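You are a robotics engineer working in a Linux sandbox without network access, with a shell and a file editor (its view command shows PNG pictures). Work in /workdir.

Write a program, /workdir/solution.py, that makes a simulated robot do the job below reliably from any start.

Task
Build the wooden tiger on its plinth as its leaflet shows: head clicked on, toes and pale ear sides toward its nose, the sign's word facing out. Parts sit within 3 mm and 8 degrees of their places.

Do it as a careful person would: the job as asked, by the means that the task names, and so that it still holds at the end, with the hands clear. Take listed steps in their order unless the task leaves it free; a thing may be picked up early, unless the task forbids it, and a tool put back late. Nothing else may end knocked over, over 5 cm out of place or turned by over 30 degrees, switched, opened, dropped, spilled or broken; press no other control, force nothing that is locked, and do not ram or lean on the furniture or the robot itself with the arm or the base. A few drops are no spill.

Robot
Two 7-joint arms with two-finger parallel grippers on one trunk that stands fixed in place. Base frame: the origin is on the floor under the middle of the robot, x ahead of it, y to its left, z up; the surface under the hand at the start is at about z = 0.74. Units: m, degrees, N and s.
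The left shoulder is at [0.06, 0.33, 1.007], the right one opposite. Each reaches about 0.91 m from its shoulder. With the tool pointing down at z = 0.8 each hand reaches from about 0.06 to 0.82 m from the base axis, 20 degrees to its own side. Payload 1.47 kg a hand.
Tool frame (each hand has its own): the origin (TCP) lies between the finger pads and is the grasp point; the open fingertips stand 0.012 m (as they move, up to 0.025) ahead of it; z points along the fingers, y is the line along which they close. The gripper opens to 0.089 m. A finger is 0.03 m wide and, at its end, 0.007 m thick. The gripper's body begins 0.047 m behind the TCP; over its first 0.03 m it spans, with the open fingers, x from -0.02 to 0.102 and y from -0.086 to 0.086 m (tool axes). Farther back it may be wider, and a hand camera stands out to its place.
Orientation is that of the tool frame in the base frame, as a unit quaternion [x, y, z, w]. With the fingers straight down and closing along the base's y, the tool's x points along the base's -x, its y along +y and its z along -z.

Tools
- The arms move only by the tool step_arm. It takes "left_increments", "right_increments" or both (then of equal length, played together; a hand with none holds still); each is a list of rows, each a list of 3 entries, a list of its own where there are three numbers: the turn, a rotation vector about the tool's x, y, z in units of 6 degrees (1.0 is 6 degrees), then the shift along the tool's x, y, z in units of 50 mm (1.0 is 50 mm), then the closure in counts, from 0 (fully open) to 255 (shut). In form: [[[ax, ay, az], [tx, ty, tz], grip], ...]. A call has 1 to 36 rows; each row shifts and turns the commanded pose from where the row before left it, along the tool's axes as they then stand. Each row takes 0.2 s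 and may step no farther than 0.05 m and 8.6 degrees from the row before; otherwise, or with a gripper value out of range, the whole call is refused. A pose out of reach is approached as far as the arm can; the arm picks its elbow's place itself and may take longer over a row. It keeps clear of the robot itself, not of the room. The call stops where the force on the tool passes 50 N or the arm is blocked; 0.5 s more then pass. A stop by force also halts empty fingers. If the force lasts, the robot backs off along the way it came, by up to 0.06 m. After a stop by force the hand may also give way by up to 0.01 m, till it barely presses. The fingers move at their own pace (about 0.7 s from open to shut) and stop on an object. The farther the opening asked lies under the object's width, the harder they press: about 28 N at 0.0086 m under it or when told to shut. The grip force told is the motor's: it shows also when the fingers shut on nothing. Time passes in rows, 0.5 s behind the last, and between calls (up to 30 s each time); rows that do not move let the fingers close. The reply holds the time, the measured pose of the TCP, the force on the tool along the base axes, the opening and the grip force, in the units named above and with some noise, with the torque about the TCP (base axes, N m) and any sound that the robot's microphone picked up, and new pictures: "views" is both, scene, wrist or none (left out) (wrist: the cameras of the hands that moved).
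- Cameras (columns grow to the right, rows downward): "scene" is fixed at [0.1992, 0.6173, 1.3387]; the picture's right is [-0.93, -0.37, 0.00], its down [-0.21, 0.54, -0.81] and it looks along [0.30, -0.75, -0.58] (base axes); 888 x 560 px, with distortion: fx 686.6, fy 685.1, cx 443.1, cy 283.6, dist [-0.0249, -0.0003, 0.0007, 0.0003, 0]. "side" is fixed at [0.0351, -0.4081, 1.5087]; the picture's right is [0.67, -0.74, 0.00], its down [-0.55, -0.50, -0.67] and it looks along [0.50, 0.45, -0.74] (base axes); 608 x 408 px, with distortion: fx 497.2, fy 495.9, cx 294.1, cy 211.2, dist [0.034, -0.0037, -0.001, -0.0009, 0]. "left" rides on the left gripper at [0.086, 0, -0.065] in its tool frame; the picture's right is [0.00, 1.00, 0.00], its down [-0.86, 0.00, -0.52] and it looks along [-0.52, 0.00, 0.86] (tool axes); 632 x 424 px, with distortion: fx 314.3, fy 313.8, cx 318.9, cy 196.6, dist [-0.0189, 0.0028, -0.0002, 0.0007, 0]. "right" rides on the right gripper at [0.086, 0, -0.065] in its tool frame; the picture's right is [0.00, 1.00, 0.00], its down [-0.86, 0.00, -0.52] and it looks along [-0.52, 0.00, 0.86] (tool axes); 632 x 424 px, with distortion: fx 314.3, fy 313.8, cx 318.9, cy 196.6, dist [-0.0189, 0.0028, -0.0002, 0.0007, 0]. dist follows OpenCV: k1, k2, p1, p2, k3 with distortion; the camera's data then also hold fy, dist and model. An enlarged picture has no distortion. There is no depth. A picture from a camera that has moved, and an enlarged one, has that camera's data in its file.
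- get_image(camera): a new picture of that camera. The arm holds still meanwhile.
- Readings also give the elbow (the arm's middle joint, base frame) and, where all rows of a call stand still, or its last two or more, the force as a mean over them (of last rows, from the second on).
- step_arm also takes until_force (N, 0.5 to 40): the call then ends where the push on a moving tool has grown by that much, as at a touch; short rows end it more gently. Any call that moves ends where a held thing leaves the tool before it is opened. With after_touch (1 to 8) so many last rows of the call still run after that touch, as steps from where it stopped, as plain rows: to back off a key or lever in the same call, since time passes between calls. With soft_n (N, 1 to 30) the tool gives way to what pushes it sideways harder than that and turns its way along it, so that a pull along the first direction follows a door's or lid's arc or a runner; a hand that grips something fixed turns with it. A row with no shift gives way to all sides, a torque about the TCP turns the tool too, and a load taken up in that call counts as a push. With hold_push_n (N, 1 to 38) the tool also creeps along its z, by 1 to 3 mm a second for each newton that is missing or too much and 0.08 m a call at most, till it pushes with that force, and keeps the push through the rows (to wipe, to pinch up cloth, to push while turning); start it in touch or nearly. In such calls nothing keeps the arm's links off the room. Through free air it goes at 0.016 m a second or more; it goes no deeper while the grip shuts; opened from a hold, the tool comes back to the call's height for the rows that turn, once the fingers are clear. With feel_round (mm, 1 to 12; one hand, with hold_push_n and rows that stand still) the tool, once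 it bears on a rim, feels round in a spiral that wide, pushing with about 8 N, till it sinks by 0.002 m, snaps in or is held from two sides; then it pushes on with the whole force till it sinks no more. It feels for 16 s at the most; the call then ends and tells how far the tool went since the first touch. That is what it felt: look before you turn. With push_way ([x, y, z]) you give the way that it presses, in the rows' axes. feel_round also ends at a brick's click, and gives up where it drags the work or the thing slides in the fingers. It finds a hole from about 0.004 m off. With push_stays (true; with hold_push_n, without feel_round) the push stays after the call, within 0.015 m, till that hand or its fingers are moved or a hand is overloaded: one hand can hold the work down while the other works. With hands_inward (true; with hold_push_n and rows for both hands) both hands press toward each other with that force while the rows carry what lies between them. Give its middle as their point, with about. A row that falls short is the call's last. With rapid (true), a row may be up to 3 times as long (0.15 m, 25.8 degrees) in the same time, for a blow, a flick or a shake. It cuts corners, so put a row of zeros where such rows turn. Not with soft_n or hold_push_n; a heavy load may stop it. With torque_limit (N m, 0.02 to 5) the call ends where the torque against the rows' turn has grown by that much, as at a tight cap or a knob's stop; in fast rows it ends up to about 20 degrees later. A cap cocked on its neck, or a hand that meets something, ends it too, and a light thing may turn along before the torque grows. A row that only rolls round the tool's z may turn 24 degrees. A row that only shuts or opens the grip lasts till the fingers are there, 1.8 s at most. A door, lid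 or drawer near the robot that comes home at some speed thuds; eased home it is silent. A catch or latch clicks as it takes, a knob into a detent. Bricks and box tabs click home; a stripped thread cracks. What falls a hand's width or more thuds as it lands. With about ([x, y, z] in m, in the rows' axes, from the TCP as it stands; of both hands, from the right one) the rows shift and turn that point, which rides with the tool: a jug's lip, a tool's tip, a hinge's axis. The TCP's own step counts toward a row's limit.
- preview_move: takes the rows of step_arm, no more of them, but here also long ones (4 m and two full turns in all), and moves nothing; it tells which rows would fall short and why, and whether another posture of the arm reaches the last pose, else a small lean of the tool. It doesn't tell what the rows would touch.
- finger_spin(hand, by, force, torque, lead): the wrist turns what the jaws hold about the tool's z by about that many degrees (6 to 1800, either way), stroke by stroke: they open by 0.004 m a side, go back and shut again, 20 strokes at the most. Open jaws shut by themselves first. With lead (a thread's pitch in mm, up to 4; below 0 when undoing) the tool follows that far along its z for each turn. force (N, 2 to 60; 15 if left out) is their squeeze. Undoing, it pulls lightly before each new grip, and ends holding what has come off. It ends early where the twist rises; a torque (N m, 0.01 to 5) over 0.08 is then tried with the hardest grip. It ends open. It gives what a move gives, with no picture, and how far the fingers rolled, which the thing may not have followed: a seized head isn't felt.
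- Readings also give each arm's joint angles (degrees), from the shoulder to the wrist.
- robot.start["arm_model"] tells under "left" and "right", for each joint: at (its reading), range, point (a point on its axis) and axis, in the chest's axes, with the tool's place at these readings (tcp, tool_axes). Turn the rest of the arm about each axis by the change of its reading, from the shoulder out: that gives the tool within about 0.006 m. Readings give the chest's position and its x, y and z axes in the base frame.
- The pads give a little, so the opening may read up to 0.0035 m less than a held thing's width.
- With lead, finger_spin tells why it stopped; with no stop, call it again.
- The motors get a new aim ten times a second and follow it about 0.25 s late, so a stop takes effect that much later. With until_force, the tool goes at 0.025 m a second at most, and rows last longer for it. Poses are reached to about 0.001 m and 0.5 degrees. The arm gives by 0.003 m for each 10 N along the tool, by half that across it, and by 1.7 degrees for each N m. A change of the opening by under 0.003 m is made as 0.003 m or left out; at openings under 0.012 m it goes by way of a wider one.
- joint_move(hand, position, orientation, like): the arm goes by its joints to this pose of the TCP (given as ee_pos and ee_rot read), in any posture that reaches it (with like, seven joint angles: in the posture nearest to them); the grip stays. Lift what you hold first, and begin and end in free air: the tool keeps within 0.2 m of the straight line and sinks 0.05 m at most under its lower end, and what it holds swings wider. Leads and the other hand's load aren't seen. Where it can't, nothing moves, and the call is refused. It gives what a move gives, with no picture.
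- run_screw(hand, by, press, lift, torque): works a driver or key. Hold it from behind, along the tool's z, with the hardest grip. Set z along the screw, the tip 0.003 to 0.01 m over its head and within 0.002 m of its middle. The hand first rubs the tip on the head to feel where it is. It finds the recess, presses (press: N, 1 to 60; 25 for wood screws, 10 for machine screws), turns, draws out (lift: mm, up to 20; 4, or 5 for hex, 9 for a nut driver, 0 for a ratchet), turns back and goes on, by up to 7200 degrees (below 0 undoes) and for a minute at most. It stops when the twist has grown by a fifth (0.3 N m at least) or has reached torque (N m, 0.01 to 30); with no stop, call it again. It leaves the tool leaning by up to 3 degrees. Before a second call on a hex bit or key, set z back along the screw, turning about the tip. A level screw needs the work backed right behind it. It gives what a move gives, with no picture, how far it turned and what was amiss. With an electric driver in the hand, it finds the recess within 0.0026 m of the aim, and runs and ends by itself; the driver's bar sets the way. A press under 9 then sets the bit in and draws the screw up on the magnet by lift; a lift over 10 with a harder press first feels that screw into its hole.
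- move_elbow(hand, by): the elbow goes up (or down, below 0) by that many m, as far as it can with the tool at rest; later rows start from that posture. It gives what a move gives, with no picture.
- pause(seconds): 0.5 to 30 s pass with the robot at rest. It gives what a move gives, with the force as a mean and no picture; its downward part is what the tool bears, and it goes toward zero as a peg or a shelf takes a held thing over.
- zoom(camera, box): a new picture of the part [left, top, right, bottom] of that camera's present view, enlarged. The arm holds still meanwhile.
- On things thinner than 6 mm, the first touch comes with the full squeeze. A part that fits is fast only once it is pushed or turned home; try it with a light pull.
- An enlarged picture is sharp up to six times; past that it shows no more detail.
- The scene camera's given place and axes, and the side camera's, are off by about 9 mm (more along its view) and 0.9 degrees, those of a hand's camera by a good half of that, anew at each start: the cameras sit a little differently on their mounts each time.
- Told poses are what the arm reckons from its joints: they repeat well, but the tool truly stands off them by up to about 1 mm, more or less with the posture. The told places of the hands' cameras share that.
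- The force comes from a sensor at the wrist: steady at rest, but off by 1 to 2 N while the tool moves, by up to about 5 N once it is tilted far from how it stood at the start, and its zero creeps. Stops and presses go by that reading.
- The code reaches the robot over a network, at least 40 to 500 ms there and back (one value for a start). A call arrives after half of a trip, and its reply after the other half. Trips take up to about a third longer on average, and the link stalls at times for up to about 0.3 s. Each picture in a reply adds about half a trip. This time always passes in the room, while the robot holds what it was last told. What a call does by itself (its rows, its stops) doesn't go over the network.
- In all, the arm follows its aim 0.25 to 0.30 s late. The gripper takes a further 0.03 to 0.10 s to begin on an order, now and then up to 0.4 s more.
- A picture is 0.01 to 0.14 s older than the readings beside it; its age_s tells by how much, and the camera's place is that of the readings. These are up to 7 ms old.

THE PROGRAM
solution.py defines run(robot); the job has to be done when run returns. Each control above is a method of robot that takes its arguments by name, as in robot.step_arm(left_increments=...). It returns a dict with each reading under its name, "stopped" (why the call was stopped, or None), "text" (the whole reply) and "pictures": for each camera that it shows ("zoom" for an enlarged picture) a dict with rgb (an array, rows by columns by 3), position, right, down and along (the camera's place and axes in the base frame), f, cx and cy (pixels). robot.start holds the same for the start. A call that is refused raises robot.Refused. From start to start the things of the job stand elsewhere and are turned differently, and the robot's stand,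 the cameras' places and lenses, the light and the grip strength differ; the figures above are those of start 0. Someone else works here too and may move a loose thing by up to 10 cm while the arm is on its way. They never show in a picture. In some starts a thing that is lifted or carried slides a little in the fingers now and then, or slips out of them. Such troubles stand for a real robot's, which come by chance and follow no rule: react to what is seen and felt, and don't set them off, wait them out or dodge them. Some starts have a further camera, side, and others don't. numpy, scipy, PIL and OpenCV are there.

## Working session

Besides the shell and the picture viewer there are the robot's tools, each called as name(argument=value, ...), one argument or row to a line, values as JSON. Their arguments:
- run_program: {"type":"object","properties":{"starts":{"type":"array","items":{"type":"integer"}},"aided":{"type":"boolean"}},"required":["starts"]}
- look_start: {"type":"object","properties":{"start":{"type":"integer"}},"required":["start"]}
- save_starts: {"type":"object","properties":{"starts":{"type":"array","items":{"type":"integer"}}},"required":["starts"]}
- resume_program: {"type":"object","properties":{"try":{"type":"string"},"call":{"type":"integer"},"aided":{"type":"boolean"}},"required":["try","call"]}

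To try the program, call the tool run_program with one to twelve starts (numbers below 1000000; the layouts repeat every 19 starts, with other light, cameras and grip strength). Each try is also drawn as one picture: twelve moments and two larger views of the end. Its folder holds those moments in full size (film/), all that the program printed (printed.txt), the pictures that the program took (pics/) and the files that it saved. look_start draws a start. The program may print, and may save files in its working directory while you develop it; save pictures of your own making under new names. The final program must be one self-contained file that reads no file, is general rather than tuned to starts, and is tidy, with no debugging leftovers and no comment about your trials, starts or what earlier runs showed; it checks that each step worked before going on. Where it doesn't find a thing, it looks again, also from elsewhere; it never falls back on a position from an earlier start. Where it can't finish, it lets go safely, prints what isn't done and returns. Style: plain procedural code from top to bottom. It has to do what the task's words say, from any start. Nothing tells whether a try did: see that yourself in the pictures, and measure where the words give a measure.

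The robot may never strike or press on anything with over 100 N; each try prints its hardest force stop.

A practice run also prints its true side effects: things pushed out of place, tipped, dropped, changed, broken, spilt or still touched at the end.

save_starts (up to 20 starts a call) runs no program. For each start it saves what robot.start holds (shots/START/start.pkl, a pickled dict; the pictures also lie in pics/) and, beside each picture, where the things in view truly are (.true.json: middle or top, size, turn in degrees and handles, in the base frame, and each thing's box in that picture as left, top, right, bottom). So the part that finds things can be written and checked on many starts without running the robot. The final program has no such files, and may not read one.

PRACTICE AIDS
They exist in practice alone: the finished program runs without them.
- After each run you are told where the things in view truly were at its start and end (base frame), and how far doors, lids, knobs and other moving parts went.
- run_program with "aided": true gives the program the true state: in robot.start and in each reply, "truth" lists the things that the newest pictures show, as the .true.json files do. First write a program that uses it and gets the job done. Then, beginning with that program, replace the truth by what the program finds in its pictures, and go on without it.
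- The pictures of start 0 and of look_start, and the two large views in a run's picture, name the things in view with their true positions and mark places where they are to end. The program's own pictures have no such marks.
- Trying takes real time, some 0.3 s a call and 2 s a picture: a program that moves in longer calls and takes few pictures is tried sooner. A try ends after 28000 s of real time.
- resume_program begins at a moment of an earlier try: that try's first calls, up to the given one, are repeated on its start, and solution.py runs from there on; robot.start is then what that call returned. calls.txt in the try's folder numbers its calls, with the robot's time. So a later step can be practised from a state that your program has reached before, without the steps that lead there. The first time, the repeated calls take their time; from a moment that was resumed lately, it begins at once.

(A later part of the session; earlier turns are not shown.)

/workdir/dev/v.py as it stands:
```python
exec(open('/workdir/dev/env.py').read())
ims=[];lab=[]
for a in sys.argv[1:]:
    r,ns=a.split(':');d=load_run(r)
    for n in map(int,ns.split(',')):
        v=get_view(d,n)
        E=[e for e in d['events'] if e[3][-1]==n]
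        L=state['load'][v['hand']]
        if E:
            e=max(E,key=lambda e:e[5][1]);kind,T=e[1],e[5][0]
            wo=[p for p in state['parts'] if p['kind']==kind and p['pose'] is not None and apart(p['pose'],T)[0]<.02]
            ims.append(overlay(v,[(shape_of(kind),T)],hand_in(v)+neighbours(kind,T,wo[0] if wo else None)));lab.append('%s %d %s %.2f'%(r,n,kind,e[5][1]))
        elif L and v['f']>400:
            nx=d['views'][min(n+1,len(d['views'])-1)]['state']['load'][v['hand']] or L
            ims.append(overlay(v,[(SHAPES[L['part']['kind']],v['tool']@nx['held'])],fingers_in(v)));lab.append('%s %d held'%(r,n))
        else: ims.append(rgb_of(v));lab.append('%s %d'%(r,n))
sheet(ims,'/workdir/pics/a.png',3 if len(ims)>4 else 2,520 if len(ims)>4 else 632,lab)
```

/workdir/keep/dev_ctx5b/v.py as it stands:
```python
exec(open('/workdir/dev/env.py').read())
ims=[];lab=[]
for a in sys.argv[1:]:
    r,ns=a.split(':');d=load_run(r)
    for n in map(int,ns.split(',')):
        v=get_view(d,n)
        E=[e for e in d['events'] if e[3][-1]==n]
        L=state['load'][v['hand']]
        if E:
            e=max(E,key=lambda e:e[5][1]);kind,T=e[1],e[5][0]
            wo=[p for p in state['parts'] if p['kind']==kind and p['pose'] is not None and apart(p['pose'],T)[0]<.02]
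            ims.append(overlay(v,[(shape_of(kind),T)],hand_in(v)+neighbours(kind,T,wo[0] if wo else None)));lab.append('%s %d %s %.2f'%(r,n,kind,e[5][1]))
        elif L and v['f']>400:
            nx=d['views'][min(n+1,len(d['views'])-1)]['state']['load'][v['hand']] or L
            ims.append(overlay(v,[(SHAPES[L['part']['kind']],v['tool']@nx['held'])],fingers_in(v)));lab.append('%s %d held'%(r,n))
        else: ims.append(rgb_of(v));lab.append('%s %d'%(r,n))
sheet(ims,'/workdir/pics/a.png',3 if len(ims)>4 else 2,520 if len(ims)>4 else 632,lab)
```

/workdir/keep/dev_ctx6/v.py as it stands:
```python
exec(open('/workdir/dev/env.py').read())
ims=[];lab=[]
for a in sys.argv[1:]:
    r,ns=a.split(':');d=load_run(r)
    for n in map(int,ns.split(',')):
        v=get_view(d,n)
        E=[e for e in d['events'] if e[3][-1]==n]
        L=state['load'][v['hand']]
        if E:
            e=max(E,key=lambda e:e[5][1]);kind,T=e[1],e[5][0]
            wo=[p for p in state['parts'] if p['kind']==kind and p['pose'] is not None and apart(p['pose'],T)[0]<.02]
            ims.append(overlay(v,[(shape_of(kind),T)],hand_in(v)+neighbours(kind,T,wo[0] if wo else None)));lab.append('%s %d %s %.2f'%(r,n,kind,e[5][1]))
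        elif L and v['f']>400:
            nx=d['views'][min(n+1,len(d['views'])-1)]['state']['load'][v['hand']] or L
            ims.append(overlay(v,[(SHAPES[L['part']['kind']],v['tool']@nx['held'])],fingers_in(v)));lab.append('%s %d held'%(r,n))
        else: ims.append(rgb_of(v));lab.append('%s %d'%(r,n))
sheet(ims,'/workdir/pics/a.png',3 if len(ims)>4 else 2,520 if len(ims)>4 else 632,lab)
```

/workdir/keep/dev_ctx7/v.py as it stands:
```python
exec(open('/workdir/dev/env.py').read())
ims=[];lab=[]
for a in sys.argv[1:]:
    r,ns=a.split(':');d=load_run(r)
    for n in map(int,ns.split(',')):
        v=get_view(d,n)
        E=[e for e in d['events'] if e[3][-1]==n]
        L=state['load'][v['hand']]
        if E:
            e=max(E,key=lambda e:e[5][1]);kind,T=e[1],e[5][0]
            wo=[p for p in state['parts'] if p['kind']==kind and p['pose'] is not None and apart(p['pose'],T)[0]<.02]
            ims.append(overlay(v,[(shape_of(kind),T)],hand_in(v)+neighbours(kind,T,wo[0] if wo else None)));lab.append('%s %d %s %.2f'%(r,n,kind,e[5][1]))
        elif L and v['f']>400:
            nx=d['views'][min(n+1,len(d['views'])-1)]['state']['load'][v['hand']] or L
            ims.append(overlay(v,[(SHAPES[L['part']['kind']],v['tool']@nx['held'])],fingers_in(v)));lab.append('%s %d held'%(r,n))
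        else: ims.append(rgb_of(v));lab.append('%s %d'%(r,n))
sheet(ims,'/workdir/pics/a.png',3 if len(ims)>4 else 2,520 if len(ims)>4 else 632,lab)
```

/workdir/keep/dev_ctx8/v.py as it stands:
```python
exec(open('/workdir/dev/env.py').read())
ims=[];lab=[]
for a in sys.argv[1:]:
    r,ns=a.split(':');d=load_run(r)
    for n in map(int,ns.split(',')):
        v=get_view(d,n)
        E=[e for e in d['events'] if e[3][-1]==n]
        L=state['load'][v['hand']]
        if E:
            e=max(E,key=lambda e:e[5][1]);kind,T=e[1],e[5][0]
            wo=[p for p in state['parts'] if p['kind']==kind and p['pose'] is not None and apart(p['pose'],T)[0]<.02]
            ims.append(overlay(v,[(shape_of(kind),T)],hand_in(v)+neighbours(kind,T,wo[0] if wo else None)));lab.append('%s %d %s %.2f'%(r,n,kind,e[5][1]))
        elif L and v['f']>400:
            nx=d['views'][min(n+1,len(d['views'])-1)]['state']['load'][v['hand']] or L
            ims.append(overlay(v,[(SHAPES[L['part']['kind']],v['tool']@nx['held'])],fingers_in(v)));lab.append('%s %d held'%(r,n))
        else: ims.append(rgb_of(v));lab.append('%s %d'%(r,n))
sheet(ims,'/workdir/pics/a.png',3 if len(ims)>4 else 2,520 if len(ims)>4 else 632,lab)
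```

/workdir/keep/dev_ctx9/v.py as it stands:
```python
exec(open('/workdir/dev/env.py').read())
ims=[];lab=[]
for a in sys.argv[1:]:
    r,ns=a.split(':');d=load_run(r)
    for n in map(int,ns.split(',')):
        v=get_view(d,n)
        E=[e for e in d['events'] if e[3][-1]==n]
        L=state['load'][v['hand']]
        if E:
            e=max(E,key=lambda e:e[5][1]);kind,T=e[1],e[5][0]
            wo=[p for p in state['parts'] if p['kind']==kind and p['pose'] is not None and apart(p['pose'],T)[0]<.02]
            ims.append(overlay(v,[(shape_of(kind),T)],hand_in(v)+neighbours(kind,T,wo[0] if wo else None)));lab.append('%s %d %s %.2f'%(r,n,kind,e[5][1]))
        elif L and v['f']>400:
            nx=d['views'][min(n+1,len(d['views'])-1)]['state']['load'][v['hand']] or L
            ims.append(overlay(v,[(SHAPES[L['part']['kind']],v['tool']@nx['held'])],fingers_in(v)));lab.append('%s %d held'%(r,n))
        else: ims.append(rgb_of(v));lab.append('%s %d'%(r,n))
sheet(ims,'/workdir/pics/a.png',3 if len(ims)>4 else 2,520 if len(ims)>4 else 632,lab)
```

View /workdir/runs/046_start197/film.png

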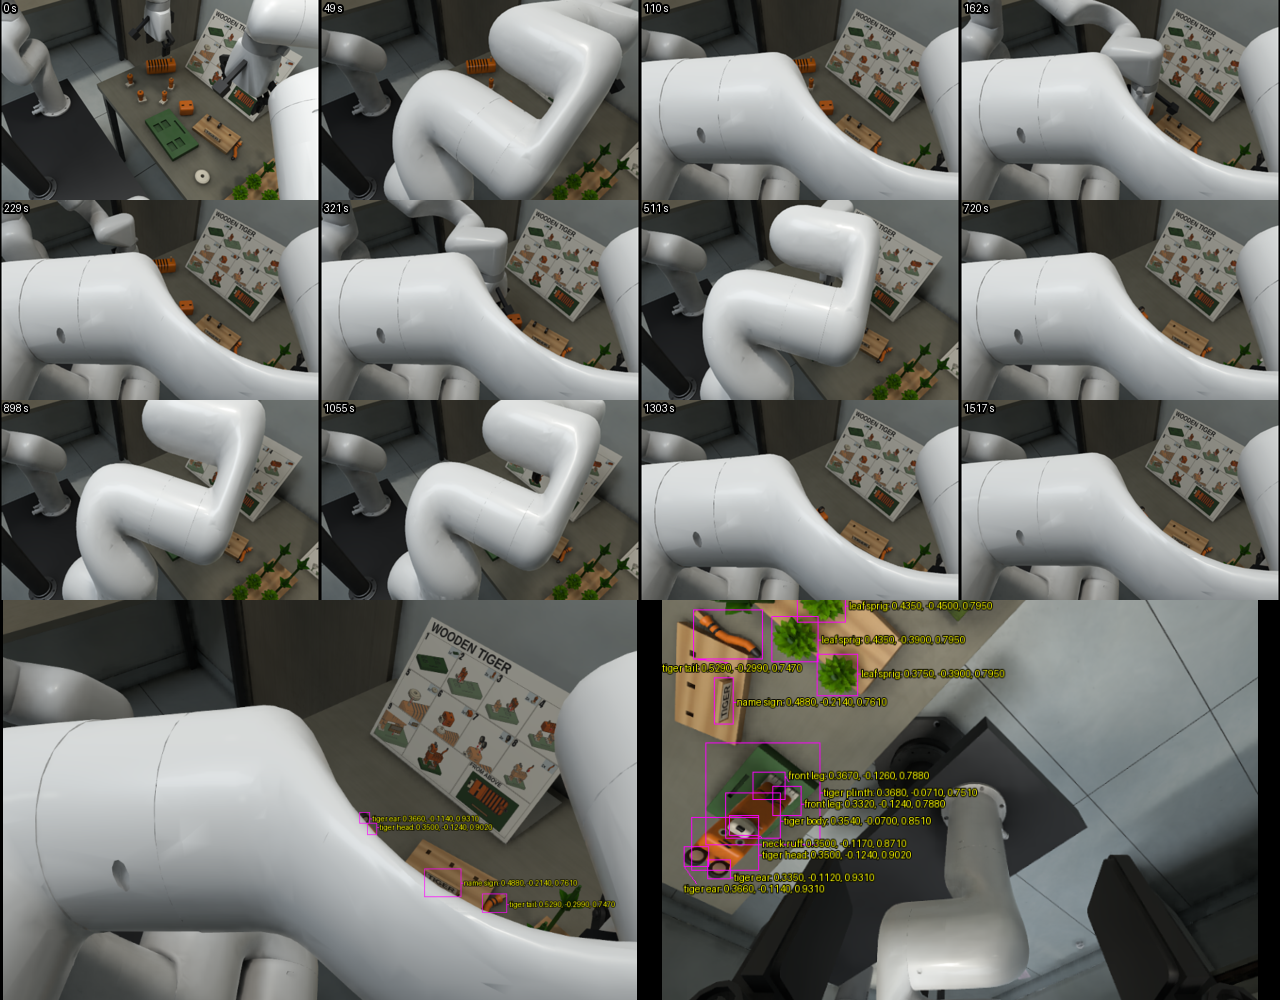

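```bash
cd /workdir; export OMP_NUM_THREADS=1 OPENBLAS_NUM_THREADS=1; sed -n '1,/MOUNTED 4/p' runs/046_start197/log.txt | grep -v "until_f\|in hand\|plan " | cut -c1-200
```

```text
[20 30s] cameras True table 738.5
[22 42s]   confirm plinth None [10] (-0.4 0.8 -2.1)(-0.4 1.0 0.2) 0.95/935 0.55/921 
[23 42s] identify stand [11] 19 (509 -172 744) yaw -80 0.85 766 rival stand 0.70 767 OK
[24 42s] identify sign [12] 4 (481 -176 756) yaw -80 0.99 582 rival sign 0.98 321 OK
[26 47s] identify ear [13] 5 (523 -114 759) yaw -80 0.91 142 rival ear 0.60 216 OK
[28 49s] identify ear [14] 5 (532 -163 759) yaw -81 0.90 142 rival ear 0.59 216 OK
[30 50s] identify tail [15] 8 (542 -216 784) yaw -96 0.10 393 rival tail 0.06 408 rejected
[32 54s] identify body [16] 19 (556 252 775) yaw 152 0.91 1299 rival body 0.69 1315 OK
[34 59s] identify head [17] 23 (491 -10 759) yaw -121 1.00 471 rival head 0.43 635 OK
[35 59s] identify front leg [18] 48 (522 127 770) yaw -146 0.98 548 rival front leg 0.81 539 OK
[36 59s] identify hind leg [19] 49 (372 136 772) yaw 162 0.98 755 rival hind leg 0.88 718 OK
[37 59s] identify front leg [20] 48 (441 77 771) yaw 16 0.97 549 rival front leg 0.86 500 OK
[39 82s] identify hind leg [21] 33 (380 251 771) yaw 6 0.98 860 rival hind leg 0.92 793 OK
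[41 90s] identify tail [22] 21 (518 -269 744) yaw -84 0.98 581 rival tail 0.37 333 OK
[43 97s] identify ruff [23] 23 (346 -271 747) yaw 52 0.97 565  OK
[44 110s] take left front leg (6 -0 64) slant 0 cost 0.0
[48 115s]   measure front leg [24] (3.2 1.4 1.3)(-0.0 -0.0 0.0) 0.97 736 
[51 119s]   measure front leg [24, 25] (-0.5 -0.2 1.3)(0.1 -0.3 0.1) 0.91 686 
[53 121s]   gap 21.3 of 21.6
[54 122s]   EDGE follow front leg in 7 (ends 12 7) (337 -105 838)
[55 126s]   low way (0 6 6 6 7 7 7 8 8) off (-0.8 0.1 -0.7)(0.0 -0.1 0.0)
[56 126s]   EDGE swing front leg in 6 (ends 7 6) (332 -119 867)
[60 130s]   measure plinth [27] (1.5 1.6 1.7)(0.3 -0.3 -0.2) 0.98 688 
[61 131s]   EDGE swing front leg in 6 (ends 6 6) (332 -119 866)
[62 132s]   EDGE follow front leg in 6 (ends 6 6) (333 -118 866)
[65 133s]   measure plinth [29, 27] (0.1 -0.4 0.4)(-0.2 -0.4 0.0) 0.95 691 
[65 133s] push front leg home (332.7 -118.3 817.0)
[70 142s]   pushed front leg (-0.0 0.5 -0.5)(0.0 -0.3 0.0)
[73 144s]   measure front leg [30] (-0.2 -0.4 -0.3)(0.1 -0.2 0.1) 0.97 608 
[73 144s] MOUNTED 0 front leg (-0.5 0.2 -0.3)(-0.2 -0.1 0.1)
[73 144s] take left front leg (6 0 64) slant 0 cost 0.0
[76 149s]   measure front leg [31] (1.5 1.5 2.0)(-0.1 -0.4 0.2) 0.97 829 
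[79 154s]   measure front leg [31, 32] (0.2 -0.3 0.8)(0.1 0.1 -0.1) 0.97 730 
[81 156s]   gap 21.3 of 21.6
[83 162s]   low way (0 0 0 3 15 15 15 15 15 16 17 27 51 74) off (-1.2 0.8 -2.4)(0.0 0.0 0.0)
[88 167s]   measure plinth [34] (0.9 -0.8 -0.4)(0.1 -0.0 0.0) 0.91 1448 
[93 171s]   measure plinth [36, 34] (0.2 -0.2 0.6)(-0.1 0.0 -0.1) 0.87 1449 
[93 171s] push front leg home (367.0 -121.2 817.3)
[96 179s]   pushed front leg (-0.3 -0.3 -0.1)(0.3 -0.1 -0.3)
[99 182s]   measure front leg [37] (-0.3 0.2 -0.4)(0.3 0.1 0.2) 0.98 674 
[99 182s] MOUNTED 1 front leg (0.1 0.3 -0.4)(0.1 -0.3 0.2)
[99 182s] take left hind leg (6 0 61) slant 0 cost 0.0
[102 192s]   measure hind leg [38] (1.5 -0.0 1.6)(0.2 -0.5 -0.4) 0.96 961 
[105 196s]   measure hind leg [38, 39] (0.2 0.1 0.7)(-0.0 0.1 0.1) 0.95 935 
[107 198s]   gap 27.3 of 28.0
[109 202s]   low way (0 0 9 15 16 16 16) off (-0.6 -0.2 -0.6)(0.1 0.1 -0.0)
[114 206s]   measure plinth [41] (-1.5 0.2 0.2)(0.0 -0.1 0.0) 0.87 1244 
[115 208s]   EDGE swing hind leg in 7 (ends 10 7) (339 -23 863)
[116 209s]   EDGE follow hind leg in 7 (ends 7 7) (339 -23 833)
[119 210s]   measure plinth [43, 41] (-0.6 0.5 -0.8)(0.3 -0.0 0.1) 0.84 1243 
[119 210s] push hind leg home (338.7 -22.5 813.3)
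[122 218s]   pushed hind leg (0.4 0.3 1.1)(0.2 -0.0 -0.0)
[125 220s]   measure hind leg [44] (0.5 0.1 0.1)(-0.2 -0.1 -0.2) 0.93 827 
[125 220s] MOUNTED 2 hind leg (0.1 -0.5 0.1)(-0.1 0.1 -0.2)
[125 220s] take left hind leg (6 0 61) slant 0 cost 0.0
[128 226s]   measure hind leg [45] (1.9 -0.4 1.8)(0.4 -0.2 0.3) 0.96 1138 
[131 229s]   measure hind leg [45, 46] (0.1 0.3 0.7)(-0.1 -0.0 0.0) 0.96 1059 
[133 232s]   gap 27.5 of 28.0
[135 237s]   low way (0 0 0 0 0 0 2 15 18 32 54 72 78) off (-0.6 -0.5 -0.7)(0.0 -0.2 0.1)
[140 245s]   measure plinth [48] (2.4 -1.0 0.1)(-0.3 0.0 -0.1) 0.89 1912 
[145 250s]   measure plinth [50, 48] (0.1 0.1 0.1)(0.0 0.0 -0.0) 0.91 1913 
[145 250s] push hind leg home (374.5 -25.6 813.3)
[150 258s]   pushed hind leg (0.3 0.3 -0.2)(0.0 -0.1 -0.3)
[153 261s]   measure hind leg [51] (-0.0 -0.2 0.1)(0.3 0.1 -0.5) 0.98 932 
[153 261s] MOUNTED 3 hind leg (-0.2 0.0 0.1)(0.1 -0.2 -0.5)
[153 261s] take left body (-0 0 44) slant 0 cost 0.0
[156 266s]   measure body [52] (0.6 1.6 3.0)(0.2 -0.3 -0.0) 0.93 1053 
[159 270s]   measure body [52, 53] (0.0 -0.0 0.1)(0.0 -0.1 -0.0) 0.86 1112 
[161 273s]   gap 55.9 of 56.0
[162 274s]   EDGE follow body in 8 (ends 8 11) (556 254 802)
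[163 278s]   low way (0 0 0 0 0 0 0 15 33 39 39 39 39 45 65) off (0.1 0.4 0.9)(-0.1 0.1 -0.0)
[168 281s] SET ASIDE left
[169 293s]   low way (0 0 0 0 0 0) off (0.1 -0.1 0.3)(-0.1 -0.1 0.2)
[175 302s]   measure body [59] (-4.2 4.1 -0.1)(-0.1 -0.0 -0.3) 0.92 997 
[175 302s] take left body (-0 0 44) slant 0 cost 0.0
[178 304s]   measure body [60] (-0.0 0.2 -0.1)(-0.0 0.0 -0.0) 0.92 1044 
[181 308s]   measure body [60, 61] (0.1 -0.1 0.3)(-0.0 -0.0 0.0) 0.86 1114 
[182 310s]   gap 55.9 of 56.0
[184 315s]   low way (0 0 0 0 0 8 25 38 38 38 38 41 61) off (-1.8 0.1 -1.4)(0.0 0.1 0.0)
[188 318s]   measure plinth [63] (-1.9 1.1 -0.1)(0.3 0.1 -0.2) 0.87 1451 
[193 323s]   measure plinth [65, 63] (0.2 -0.2 0.2)(-0.1 0.1 0.3) 0.85 1456 
[193 323s] push body home (353.4 -69.5 854.6)
[198 334s]   pushed body (-0.3 0.2 -0.0)(-0.0 0.1 0.3)
[201 337s]   measure body [66] (-0.5 0.3 -0.4)(-0.0 -0.3 0.3) 0.91 1044 
[201 337s] MOUNTED 4 body (0.2 0.5 -0.4)(-0.3 0.0 0.3)
```

```bash
cd /workdir; ls; ls runs | tail -20; cat mk.sh; wc -l dev/p*.py
```

```text
dev
keep
mk.sh
ortho.py
pics
runs
sheet.py
shots
show.py
solution.py
start0
truth.py
043_start186
043_start187
043_start196
044_start188
044_start189
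044_start190
044_start191
044_start192
044_start193
045_start194
045_start195
045_start197
045_start198
045_start199
045_start200
045_start201
046_start197
046_start203
046_start208
046_start212
#!/bin/bash
cd /workdir; cat dev/p[0-9]_*.py > solution.py; for f in "$@"; do cat dev/$f.py >> solution.py; done; python -c "import ast;ast.parse(open('solution.py').read())"; wc -l solution.py
    93 dev/p0_head.py
   210 dev/p1_shapes.py
    42 dev/p2_hand.py
   175 dev/p3_fit.py
   315 dev/p4_arm.py
   246 dev/p5_look.py
   307 dev/p6_find.py
   175 dev/p6_search.py
   235 dev/p7_plan.py
   507 dev/p8_build.py
  2305 total
```

```bash
cd /workdir; ls runs/046_start197; grep -n "" runs/046_start197/log.txt | sed -n 1,400p | cut -c1-200 | grep -n -i -E "in hand|ASIDE|carry|no way|EDGE|slip" | head -60
```

```text
calls.txt
film
film.png
log.pkl
log.txt
pics
printed.txt
solution.py
22:22:[54 122s]   EDGE follow front leg in 7 (ends 12 7) (337 -105 838)
24:24:[56 126s]   EDGE swing front leg in 6 (ends 7 6) (332 -119 867)
25:25:[59 130s]   in hand [26] (-0.4 0.1 0.3)(-0.3 0.3 -0.0) 0.85 x2
27:27:[61 131s]   EDGE swing front leg in 6 (ends 6 6) (332 -119 866)
28:28:[62 132s]   EDGE follow front leg in 6 (ends 6 6) (333 -118 866)
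29:29:[64 133s]   in hand [28] (-0.0 -0.0 0.0)(0.1 0.0 0.1) 0.85 x2
42:42:[87 167s]   in hand [33] (-0.4 0.2 0.0)(0.1 0.1 0.1) 0.82 x2
44:44:[92 171s]   in hand [35] (0.1 0.0 -0.1)(-0.0 0.0 -0.2) 0.78 x11
58:58:[113 206s]   in hand [40] (-1.2 0.2 0.1)(-0.3 0.0 0.1) 0.92 x2
60:60:[115 208s]   EDGE swing hind leg in 7 (ends 10 7) (339 -23 863)
61:61:[116 209s]   EDGE follow hind leg in 7 (ends 7 7) (339 -23 833)
62:62:[118 210s]   in hand [42] (-0.0 0.0 0.1)(-0.0 0.1 -0.0) 0.92 x2
76:76:[139 245s]   in hand [47] (-0.9 0.0 -0.1)(0.6 0.0 0.1) 0.90 x2
78:78:[144 250s]   in hand [49] (-0.0 -0.0 -0.0)(0.0 0.0 -0.2) 0.86 x2
90:90:[162 274s]   EDGE follow body in 8 (ends 8 11) (556 254 802)
92:92:[165 281s]   in hand [54] (0.0 0.0 0.0)(0.0 0.0 0.0) 0.27 x11
93:93:[166 281s]   in hand [55] (0.0 0.0 0.0)(0.0 0.0 0.0) 0.28 x11
94:94:[167 281s]   in hand [56] (0.0 0.0 0.0)(0.0 0.0 0.0) 0.27 x11
95:95:[168 281s]   in hand [57] (0.0 0.0 0.0)(0.0 0.0 0.0) 0.27 x11
96:96:[168 281s] SET ASIDE left
98:98:[171 294s]   in hand [58] (0.0 0.0 0.0)(0.0 0.0 0.0) 0.26 x11
107:107:[187 318s]   in hand [62] (-0.0 0.1 0.2)(-0.0 -0.1 -0.1) 0.84 x2
109:109:[192 323s]   in hand [64] (-0.0 -0.0 0.1)(0.0 -0.0 0.0) 0.84 x2
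121:121:[211 351s]   EDGE follow ruff in 6 (ends 6 12) (348 -270 786)
123:123:[214 357s]   in hand [69] (-0.2 0.2 0.0)(-0.2 0.3 -0.1) 0.70 x11
125:125:[215 357s]   EDGE swing ruff in 8 (ends 12 8) (350 -118 957)
126:126:[216 360s]   EDGE follow ruff in 8 (ends 8 8) (350 -118 927)
127:127:[218 361s]   in hand [71] (-0.0 -0.0 -0.0)(0.1 -0.1 -0.0) 0.71 x11
130:130:[223 367s]   EDGE follow ruff in 8 (ends 8 8) (350 -118 885)
162:162:[305 600s]   in hand [104] (-0.5 -0.0 0.7)(-0.2 -0.0 0.1) 0.89 x2
164:164:[307 601s]   EDGE swing head in 8 (ends 12 8) (348 -119 973)
165:165:[310 604s]   in hand [106] (0.0 -0.0 -0.0)(0.2 0.1 0.1) 0.88 x2
182:182:[337 647s]   EDGE follow ear in 8 (ends 12 8) (347 -117 980)
184:184:[339 652s]   EDGE swing ear in 7 (ends 8 7) (336 -112 1010)
185:185:[342 656s]   in hand [112] (-0.1 0.0 0.2)(0.8 3.4 -1.6) 0.93 x2
187:187:[344 658s]   EDGE swing ear in 6 (ends 7 6) (335 -113 1007)
188:188:[347 660s]   in hand [114] (-0.1 -0.1 0.1)(0.6 0.3 2.4) 0.80 x2
201:201:[369 695s]   in hand [119] (-0.1 -0.1 0.6)(1.1 4.4 0.0) 0.94 x2
203:203:[374 699s]   in hand [121] (-0.4 0.0 0.5)(0.1 0.5 -0.2) 0.94 x2
211:211:[381 709s] PRINT Taking stock, since there is no way to take up the tail.
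220:220:[414 789s] PRINT Taking stock, since there is no way to take up the tail.
229:229:[447 862s] PRINT Taking stock, since there is no way to take up the tail.
238:238:[480 932s] PRINT Taking stock, since there is no way to take up the tail.
247:247:[513 1002s] PRINT Taking stock, since there is no way to take up the tail.
256:256:[546 1072s] PRINT Taking stock, since there is no way to take up the tail.
265:265:[579 1148s] PRINT Taking stock, since there is no way to take up the tail.
274:274:[612 1218s] PRINT Taking stock, since there is no way to take up the tail.
283:283:[645 1295s] PRINT Taking stock, since there is no way to take up the tail.
292:292:[678 1366s] PRINT Taking stock, since there is no way to take up the tail.
301:301:[711 1434s] PRINT Taking stock, since there is no way to take up the tail.
310:310:[744 1508s] PRINT Taking stock, since there is no way to take up the tail.
```

```bash
cd /workdir; sed -n 78,112p runs/046_start197/log.txt | cut -c1-220; sed -n 158,192p runs/046_start197/calls.txt | cut -c1-200; export OMP_NUM_THREADS=1; python dev/v.py 046_start197:53,54,58,62
```

```text
[144 250s]   in hand [49] (-0.0 -0.0 -0.0)(0.0 0.0 -0.2) 0.86 x2
[145 250s]   measure plinth [50, 48] (0.1 0.1 0.1)(0.0 0.0 -0.0) 0.91 1913 
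[145 250s] push hind leg home (374.5 -25.6 813.3)
[150 258s]     l {'until_f': 4} rel (0.3 0.3 -0.2) F (-0.1 -0.3 1.2) (0.07 0.02 0.00) gap 0.0275 TOUCH 
[150 258s]   pushed hind leg (0.3 0.3 -0.2)(0.0 -0.1 -0.3)
[153 261s]   measure hind leg [51] (-0.0 -0.2 0.1)(0.3 0.1 -0.5) 0.98 932 
[153 261s] MOUNTED 3 hind leg (-0.2 0.0 0.1)(0.1 -0.2 -0.5)
[153 261s]   plan body 0.4 cpu 1
[153 261s] take left body (-0 0 44) slant 0 cost 0.0
[156 266s]   measure body [52] (0.6 1.6 3.0)(0.2 -0.3 -0.0) 0.93 1053 
[159 270s]   measure body [52, 53] (0.0 -0.0 0.1)(0.0 -0.1 -0.0) 0.86 1112 
[161 273s]   gap 55.9 of 56.0
[162 274s]   EDGE follow body in 8 (ends 8 11) (556 254 802)
[163 278s]   low way (0 0 0 0 0 0 0 15 33 39 39 39 39 45 65) off (0.1 0.4 0.9)(-0.1 0.1 -0.0)
[165 281s]   in hand [54] (0.0 0.0 0.0)(0.0 0.0 0.0) 0.27 x11
[166 281s]   in hand [55] (0.0 0.0 0.0)(0.0 0.0 0.0) 0.28 x11
[167 281s]   in hand [56] (0.0 0.0 0.0)(0.0 0.0 0.0) 0.27 x11
[168 281s]   in hand [57] (0.0 0.0 0.0)(0.0 0.0 0.0) 0.27 x11
[168 281s] SET ASIDE left
[169 293s]   low way (0 0 0 0 0 0) off (0.1 -0.1 0.3)(-0.1 -0.1 0.2)
[171 294s]   in hand [58] (0.0 0.0 0.0)(0.0 0.0 0.0) 0.26 x11
[172 299s]     l {'until_f': 4} rel (85.3 195.5 -4.5) F (0.4 -0.2 -1.6) (0.03 0.06 -0.01) gap 0.0559 TOUCH 
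[175 302s]   measure body [59] (-4.2 4.1 -0.1)(-0.1 -0.0 -0.3) 0.92 997 
[175 302s]   plan body 0.4 cpu 1
[175 302s] take left body (-0 0 44) slant 0 cost 0.0
[178 304s]   measure body [60] (-0.0 0.2 -0.1)(-0.0 0.0 -0.0) 0.92 1044 
[181 308s]   measure body [60, 61] (0.1 -0.1 0.3)(-0.0 -0.0 0.0) 0.86 1114 
[182 310s]   gap 55.9 of 56.0
[184 315s]   low way (0 0 0 0 0 8 25 38 38 38 38 41 61) off (-1.8 0.1 -1.4)(0.0 0.1 0.0)
[187 318s]   in hand [62] (-0.0 0.1 0.2)(-0.0 -0.1 -0.1) 0.84 x2
[188 318s]   measure plinth [63] (-1.9 1.1 -0.1)(0.3 0.1 -0.2) 0.87 1451 
[192 323s]   in hand [64] (-0.0 -0.0 0.1)(0.0 -0.0 0.0) 0.84 x2
[193 323s]   measure plinth [65, 63] (0.2 -0.2 0.2)(-0.1 0.1 0.3) 0.85 1456 
[193 323s] push body home (353.4 -69.5 854.6)
[198 334s]     l {'until_f': 4} rel (-0.3 0.2 -0.0) F (0.2 -0.2 -0.9) (0.02 0.01 0.00) gap 0.0559 TOUCH 
158 270.2 s step_arm
159 270.3 s zoom
160 271.4 s step_arm
161 273.2 s step_arm
162 274.4 s step_arm
163 278.5 s step_arm
164 280.8 s joint_move
165 280.9 s zoom
166 283.5 s zoom
167 286.0 s zoom
168 288.5 s zoom
169 292.6 s step_arm
170 294.3 s joint_move
171 294.4 s zoom
172 299.2 s step_arm
173 300.2 s step_arm
174 301.6 s step_arm
175 301.7 s zoom
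176 303.4 s step_arm
177 304.3 s joint_move
178 304.4 s zoom
179 305.7 s step_arm
180 308.3 s step_arm
181 308.4 s zoom
182 310.2 s step_arm
183 311.5 s step_arm
184 315.2 s step_arm
185 316.3 s step_arm
186 318.1 s joint_move
187 318.2 s zoom
188 318.8 s zoom
189 320.0 s step_arm
190 321.4 s joint_move
191 323.2 s step_arm
192 323.3 s zoom
```

```bash
cd /workdir; cat dev/p4_arm.py
```

```text
# ---------------------------------------------------------------- the arms

def call(name, **arguments):
    reply = getattr(state["robot"], name)(**arguments)
    state["readings"].update(reply)
    return reply


def reading(hand, name):
    return np.array(state["readings"][f"{hand}_{name}"], float)


def other(hand):
    return HANDS[1 - HANDS.index(hand)]


def side_of(hand):
    """The sign of y on a hand's own side."""
    return 1 if hand == "left" else -1


def told_tool(hand):
    return pose(reading(hand, "ee_pos"), Rotation.from_quat(reading(hand, "ee_rot")).as_matrix())


def tool(hand):
    """The tool's pose, in step with the place last told for its camera."""
    return told_tool(hand) @ state["offset"][hand]


def chain(hand, angles):
    """The joints' axes and points, and the tool's pose, at these joint angles."""
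    model, T = state["arm"][hand], state["chest"]
    axes, points = [], []
    for axis, point, angle in zip(model["axis"], model["point"], angles - model["at"]):
        axes.append(T[:3, :3] @ axis)
        points.append(T[:3, :3] @ point + T[:3, 3])
        R = about(axis, angle)
        T = T @ pose(point - R @ point, R)
    return np.array(axes), np.array(points), T @ pose(model["tcp"], model["tool_axes"].T)


def solve_arm(hand, goal, angles, swivel, margins):
    """Joint angles near the given ones that reach a pose and keep margins to the joints' ends, or None."""
    low, high = state["arm"][hand]["range"].T + margins * [[1], [-1]]
    for count in range(40):
        axes, points, T = chain(hand, angles)
        error = np.r_[goal[:3, 3] - T[:3, 3], 0.3 * turn_vector(goal[:3, :3] @ T[:3, :3].T)]
        if np.linalg.norm(error) < 0.0005 and count > 8:
            return angles if low[6] < angles[6] < high[6] else None
        slopes = np.r_[np.cross(axes, T[:3, 3] - points).T, 0.3 * axes.T]
        back = slopes.T @ np.linalg.inv(slopes @ slopes.T + 2e-4 * np.eye(6))
        ease = np.clip(angles, low + 8, high - 8) - angles
        ease[2] = 0.5 * (swivel - angles[2])
        step = np.degrees(back @ error) + (count < 14) * (np.eye(7) - back @ slopes) @ ease
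        angles = angles + step * min(1, 25 / max(np.abs(step).max(), 1e-9))
        angles = np.r_[np.clip(angles, low, high)[:6], wrap(angles[6])]
    return None


def posture(hand, goal, near=None, barely=False):
    """Elbow-up joint angles for a tool pose, or None.

    With near, they continue from those angles. With near or barely, they may come close to the joints' ends.
    """
    margins = np.array([(12, 12, 12, 30, 12, 12, 12), (12, 12, 12, 8, 12, 12, 12)])
    if barely or near is not None:
        margins = np.maximum(margins - 9, 3)
    if near is not None:
        angles = solve_arm(hand, goal, near, near[2], margins)
        return angles if angles is not None and np.abs(angles - near).max() < 70 else None
    wrist = apply(goal, (0, 0, -0.2)) - apply(state["chest"], state["arm"][hand]["point"][0])
    if np.linalg.norm(wrist) > 0.76 and not barely:
        return None
    side, azimuth = -side_of(hand), heading(wrist)
    upright = turn(np.cross(goal[:3, 2], -Z)) @ goal[:3, :3]
    seed = np.array([side * azimuth, 0, 0, 115, 0, 65, wrap(side * (azimuth - heading(upright[:, 0])))])
    for swivel in (0, 35, -35):
        angles = solve_arm(hand, goal, seed, swivel, margins)
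        if angles is not None:
            return angles
    return None


def arm_balls(hand, angles):
    """Centres of the balls that cover the wrist, the forearm and the elbow."""
    _, points, T = chain(hand, angles)
    knuckle, wrist, elbow = apply(T, (0, 0, -0.235)), points[4], points[3]
    return np.r_[np.linspace(knuckle, wrist, 3), np.linspace(wrist, elbow, 8)[1:]]


def clearance(solids, T, points, within=0.04):
    """Least distance from a shape at pose T to the table and to some points, up to within."""
    own = corners(solids)
    least = min(within, apply(T, own)[:, 2].min() - state["table"])
    local = apply(inverse(T), points)
    local = local[((local > own.min(0) - within) & (local < own.max(0) + within)).all(1)]
    for body in solids:
        low, high = body["points"].min(0) - within, body["points"].max(0) + within
        near = local[((local > low) & (local < high)).all(1)]
        if len(near):
            least = min(least, distance_to([body], near).min())
    return least


def arm_clearance(hand, angles, points):
    balls = arm_balls(hand, angles)
    least = balls[:, 2].min() - state["table"]
    points = points[points[:, 2] > balls[:, 2].min() - 0.11]
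    if len(points):
        least = min(least, cKDTree(balls).query(points)[0].min())
    return least - 0.065


def hand_shape(hand):
    """The hand as it is now, with what it holds, in the tool frame."""
    solids, load = PALM + finger_shape(state["opening"][hand]), state["load"][hand]
    if load:
        solids = solids + [solid(apply(load["held"], box(*bounds(load["part"]["kind"]).T)) * 1000, None)]
    return solids


def arm_points(hand, angles):
    """Points that cover one arm and its hand, for the other arm to keep clear of."""
    shell = 0.06 * np.array([unit(v) for v in grid(*[(-1, -0.4, 0.4, 1)] * 3)])
    own = apply(chain(hand, angles)[2], skin(hand_shape(hand), 0.008))
    return np.r_[own, (arm_balls(hand, angles)[:, None] + shell).reshape(-1, 3)]


def located():
    return [part for part in state["parts"] if part["pose"] is not None]


def obstacles(without=None):
    """Points on all that stands on the table, but for one part."""
    parts = [apply(part["pose"], SKINS[part["kind"]]) for part in located() if part is not without]
    return np.concatenate([state["clutter"]] + parts)


def thinned(points, step=0.008):
    return points[np.unique((points / step).round().astype(int), axis=0, return_index=True)[1]]


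def swing_clearance(hand, first, last, points):
    """Least clearance along a move by the joints."""
    solids, least = hand_shape(hand), np.inf
    for angles in np.linspace(first, last, int(np.abs(last - first).max() / 3) + 3):
        least = min(least, clearance(solids, chain(hand, angles)[2], points), arm_clearance(hand, angles, points))
    return least


def check_loads(mover, reply):
    """Notice that a hand has lost what it held."""
    for hand, load in state["load"].items():
        told = hand == mover and "left the tool" in (reply["stopped"] or "")
        if load and (told or reading(hand, "finger_gap") < load["width"] / 2):
            state["load"][hand], state["opening"][hand] = None, 0.0
            raise Mishap(f"the {load['part']['kind']} slipped out of the fingers")


def move(hand, name, /, touch=False, **arguments):
    """Make a move that may only be stopped if it is meant to touch something."""
    try:
        reply = call(name, **arguments)
    except state["robot"].Refused as why:
        raise Mishap(f"a move was refused: {why}") from why
    check_loads(hand, reply)
    if reply["stopped"] and not touch:
        raise Mishap(f"the {hand} arm was stopped: {reply['stopped']}")
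    return reply


def follow(hand, poses, **options):
    """Move the tool through poses, one to a row."""
    steps = [inverse(A) @ B for A, B in zip([tool(hand)] + poses, poses)]
    rows = [[(np.degrees(turn_vector(step[:3, :3])) / 6).tolist(), (step[:3, 3] / 0.05).tolist(), state["counts"][hand]]
            for step in steps]
    return move(hand, "step_arm", **{f"{hand}_increments": rows}, **options)


def slide(hand, goal, step=0.04, **options):
    """Move the tool straight to a pose, in rows of at most step."""
    start = tool(hand)
    shift, spin = goal[:3, 3] - start[:3, 3], turn_vector(start[:3, :3].T @ goal[:3, :3])
    count = int(np.clip(np.ceil(max(np.linalg.norm(shift) / step, np.degrees(np.linalg.norm(spin)) / 7)), 1, 36))
    shares = np.arange(1, count + 1) / count
    return follow(hand, [pose(start[:3, 3] + shift * k, start[:3, :3] @ turn(spin * k)) for k in shares], **options)


def still_rows(hand, count=1):
    return {f"{hand}_increments": [[[0, 0, 0], [0, 0, 0], state["counts"][hand]]] * count}


def set_fingers(hand, opening):
    """Drive the fingers to an opening, and tell the gap that they reach."""
    state["counts"][hand] = int(np.interp(opening, (0, 0.022, 0.044, 0.0669, OPEN), (255, 192, 128, 64, 0)))
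    call("step_arm", **still_rows(hand))
    state["opening"][hand] = float(np.clip(reading(hand, "finger_gap"), 0, OPEN))
    return state["opening"][hand]


def find_way(hand, goal):
    """The lowest clear way to a pose: (clearance, where to rise to, where to swing to, its joint angles)."""
    now, start, end = reading(hand, "joint angles"), tool(hand), posture(hand, goal)
    if end is None and (end := posture(hand, goal, barely=True)) is None:
        raise Mishap(f"the {hand} arm cannot reach where it has to go")
    points = np.r_[thinned(obstacles()), arm_points(other(hand), reading(other(hand), "joint angles"))]
    best, up, first, over, last = (-np.inf,), start, now, goal, end
    for height in min(start[2, 3], goal[2, 3]) + np.arange(0, 0.4, 0.03):
        if height > start[2, 3] and (angles := posture(hand, raised(start, height), now)) is not None:
            up, first = raised(start, height), angles
        if (angles := posture(hand, raised(goal, height), end)) is not None:
            over, last = raised(goal, height), angles
        room = swing_clearance(hand, first, last, points)
        if room > best[0] + 0.002:
            best = (room, up, over, last)
        if room > 0.02:
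            break
    return best


def swing(hand, goal, angles, halvings=0):
    """Go to a pose by the joints, in halves if the way strays far from a straight line or is refused."""
    path = np.linspace(reading(hand, "joint angles"), angles, 25)
    places = np.array([chain(hand, values)[2][:3, 3] for values in path])
    astray = np.linalg.norm(places - np.linspace(places[0], places[-1], len(places)), axis=1).max()
    if astray < 0.12 and places[:, 2].min() > places[[0, -1], 2].min() - 0.03:
        told = goal @ inverse(state["offset"][hand])
        try:
            move(hand, "joint_move", hand=hand, position=told[:3, 3].tolist(), like=angles.tolist(),
                 orientation=Rotation.from_matrix(told[:3, :3]).as_quat().tolist())
            return
        except Mishap as what:
            if halvings > 2 or not isinstance(what.__cause__, state["robot"].Refused):
                raise
    swing(hand, chain(hand, path[12])[2] @ state["offset"][hand], path[12], halvings + 1)
    swing(hand, goal, angles, halvings + 1)


def travel(hand, goal):
    """Bring the tool to a pose, rising over what stands in the way."""
    if apart(tool(hand), goal)[0] < 0.002 and apart(tool(hand), goal)[1] < 2:
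        return
    room, *way = find_way(hand, goal)
    while room < 0.012 and tool(hand)[2, 3] < 1.05:
        before = tool(hand)[2, 3]
        slide(hand, shifted(tool(hand), 0.08 * Z))
        room, *way = find_way(hand, goal)
        if tool(hand)[2, 3] < before + 0.04:
            break
    if room < 0.004:
        raise Mishap(f"the {hand} arm has no clear way")
    up, over, angles = way
    if up[2, 3] > tool(hand)[2, 3] + 0.001:
        slide(hand, up)
    swing(hand, over, angles)
    if over[2, 3] > goal[2, 3] + 0.001:
        slide(hand, goal, 0.02)


def height_map(points, half, empty):
    """The height of the highest point in each centimetre cell, out to half cells from the origin."""
    cells = np.round(points[:, :2] / 0.01).astype(int) + half
    inside = ((cells >= 0) & (cells <= 2 * half)).all(1)
    heights = np.full((2 * half + 1, 2 * half + 1), empty)
    np.maximum.at(heights, tuple(cells[inside].T), points[inside, 2])
    return heights


def edge_risk(point):
    """A cost for holding a part at a point: 0 over the midst of the table and 1 at an edge, where it could fall off."""
    return (state["midst"].query(point[:2])[0] / 0.12) ** 2


def low_way(hand, end):
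    """Places for the tool, turned as it is, that lead to over a point, round things rather than over them."""
    here, span = tool(hand)[:3, 3], np.arange(-60, 61) * 0.01
    tops = height_map(obstacles() - here * (1, 1, 0), 60, state["table"])
    underside = height_map(here - apply(tool(hand), skin(hand_shape(hand), 0.006)), 20, -1.0)
    heights = ndimage.grey_dilation(ndimage.maximum_filter(tops, 5), structure=underside) + 0.015
    places = np.c_[grid(span, span) + here[:2], np.maximum(heights.ravel(), here[2])]
    toll = places[:, 2] - here[2] + 0.02 + cKDTree(state["bare"][:, :2]).query(places[:, :2])[0]
    cells = cKDTree(places[:, :2])
    a, b = cells.query_pairs(0.023, output_type="ndarray").T
    costs = sparse.csr_matrix((np.linalg.norm(places[a] - places[b], axis=1) * (toll[a] + toll[b]), (a, b)))
    costs.resize(len(places), len(places))
    first, last = cells.query([here[:2], end[:2]])[1]
    onward, way = sparse.csgraph.dijkstra(costs, False, last, True)[1], [first]
    while way[-1] != last:
        way.append(onward[way[-1]])
    return np.r_[[here], places[way]]


def carry(hand, goal):
    """Bring a held part to a pose, low over the table for as far as can be, so that it never has far to fall."""
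    way, poses = low_way(hand, goal[:3, 3]), []
    course = np.r_[0, np.cumsum(np.linalg.norm(np.diff(way, axis=0), axis=1))]
    angles, points = reading(hand, "joint angles"), thinned(obstacles())
    for distance in np.arange(0.025, course[-1], 0.025)[:36]:
        G = pose([np.interp(distance, course, values) for values in way.T], tool(hand)[:3, :3])
        angles = posture(hand, G, angles)
        if angles is None or arm_clearance(hand, angles, points) < 0.015:
            break
        if G[2, 3] > goal[2, 3] and np.linalg.norm((G - goal)[:2, 3]) < 0.1:
            break
        poses.append(G)
    if poses:
        follow(hand, poses)
    travel(hand, goal)


def park(hand):
    travel(hand, pose((0.25, 0.5 * side_of(hand), 1.15), downward(45 * side_of(hand))))
```

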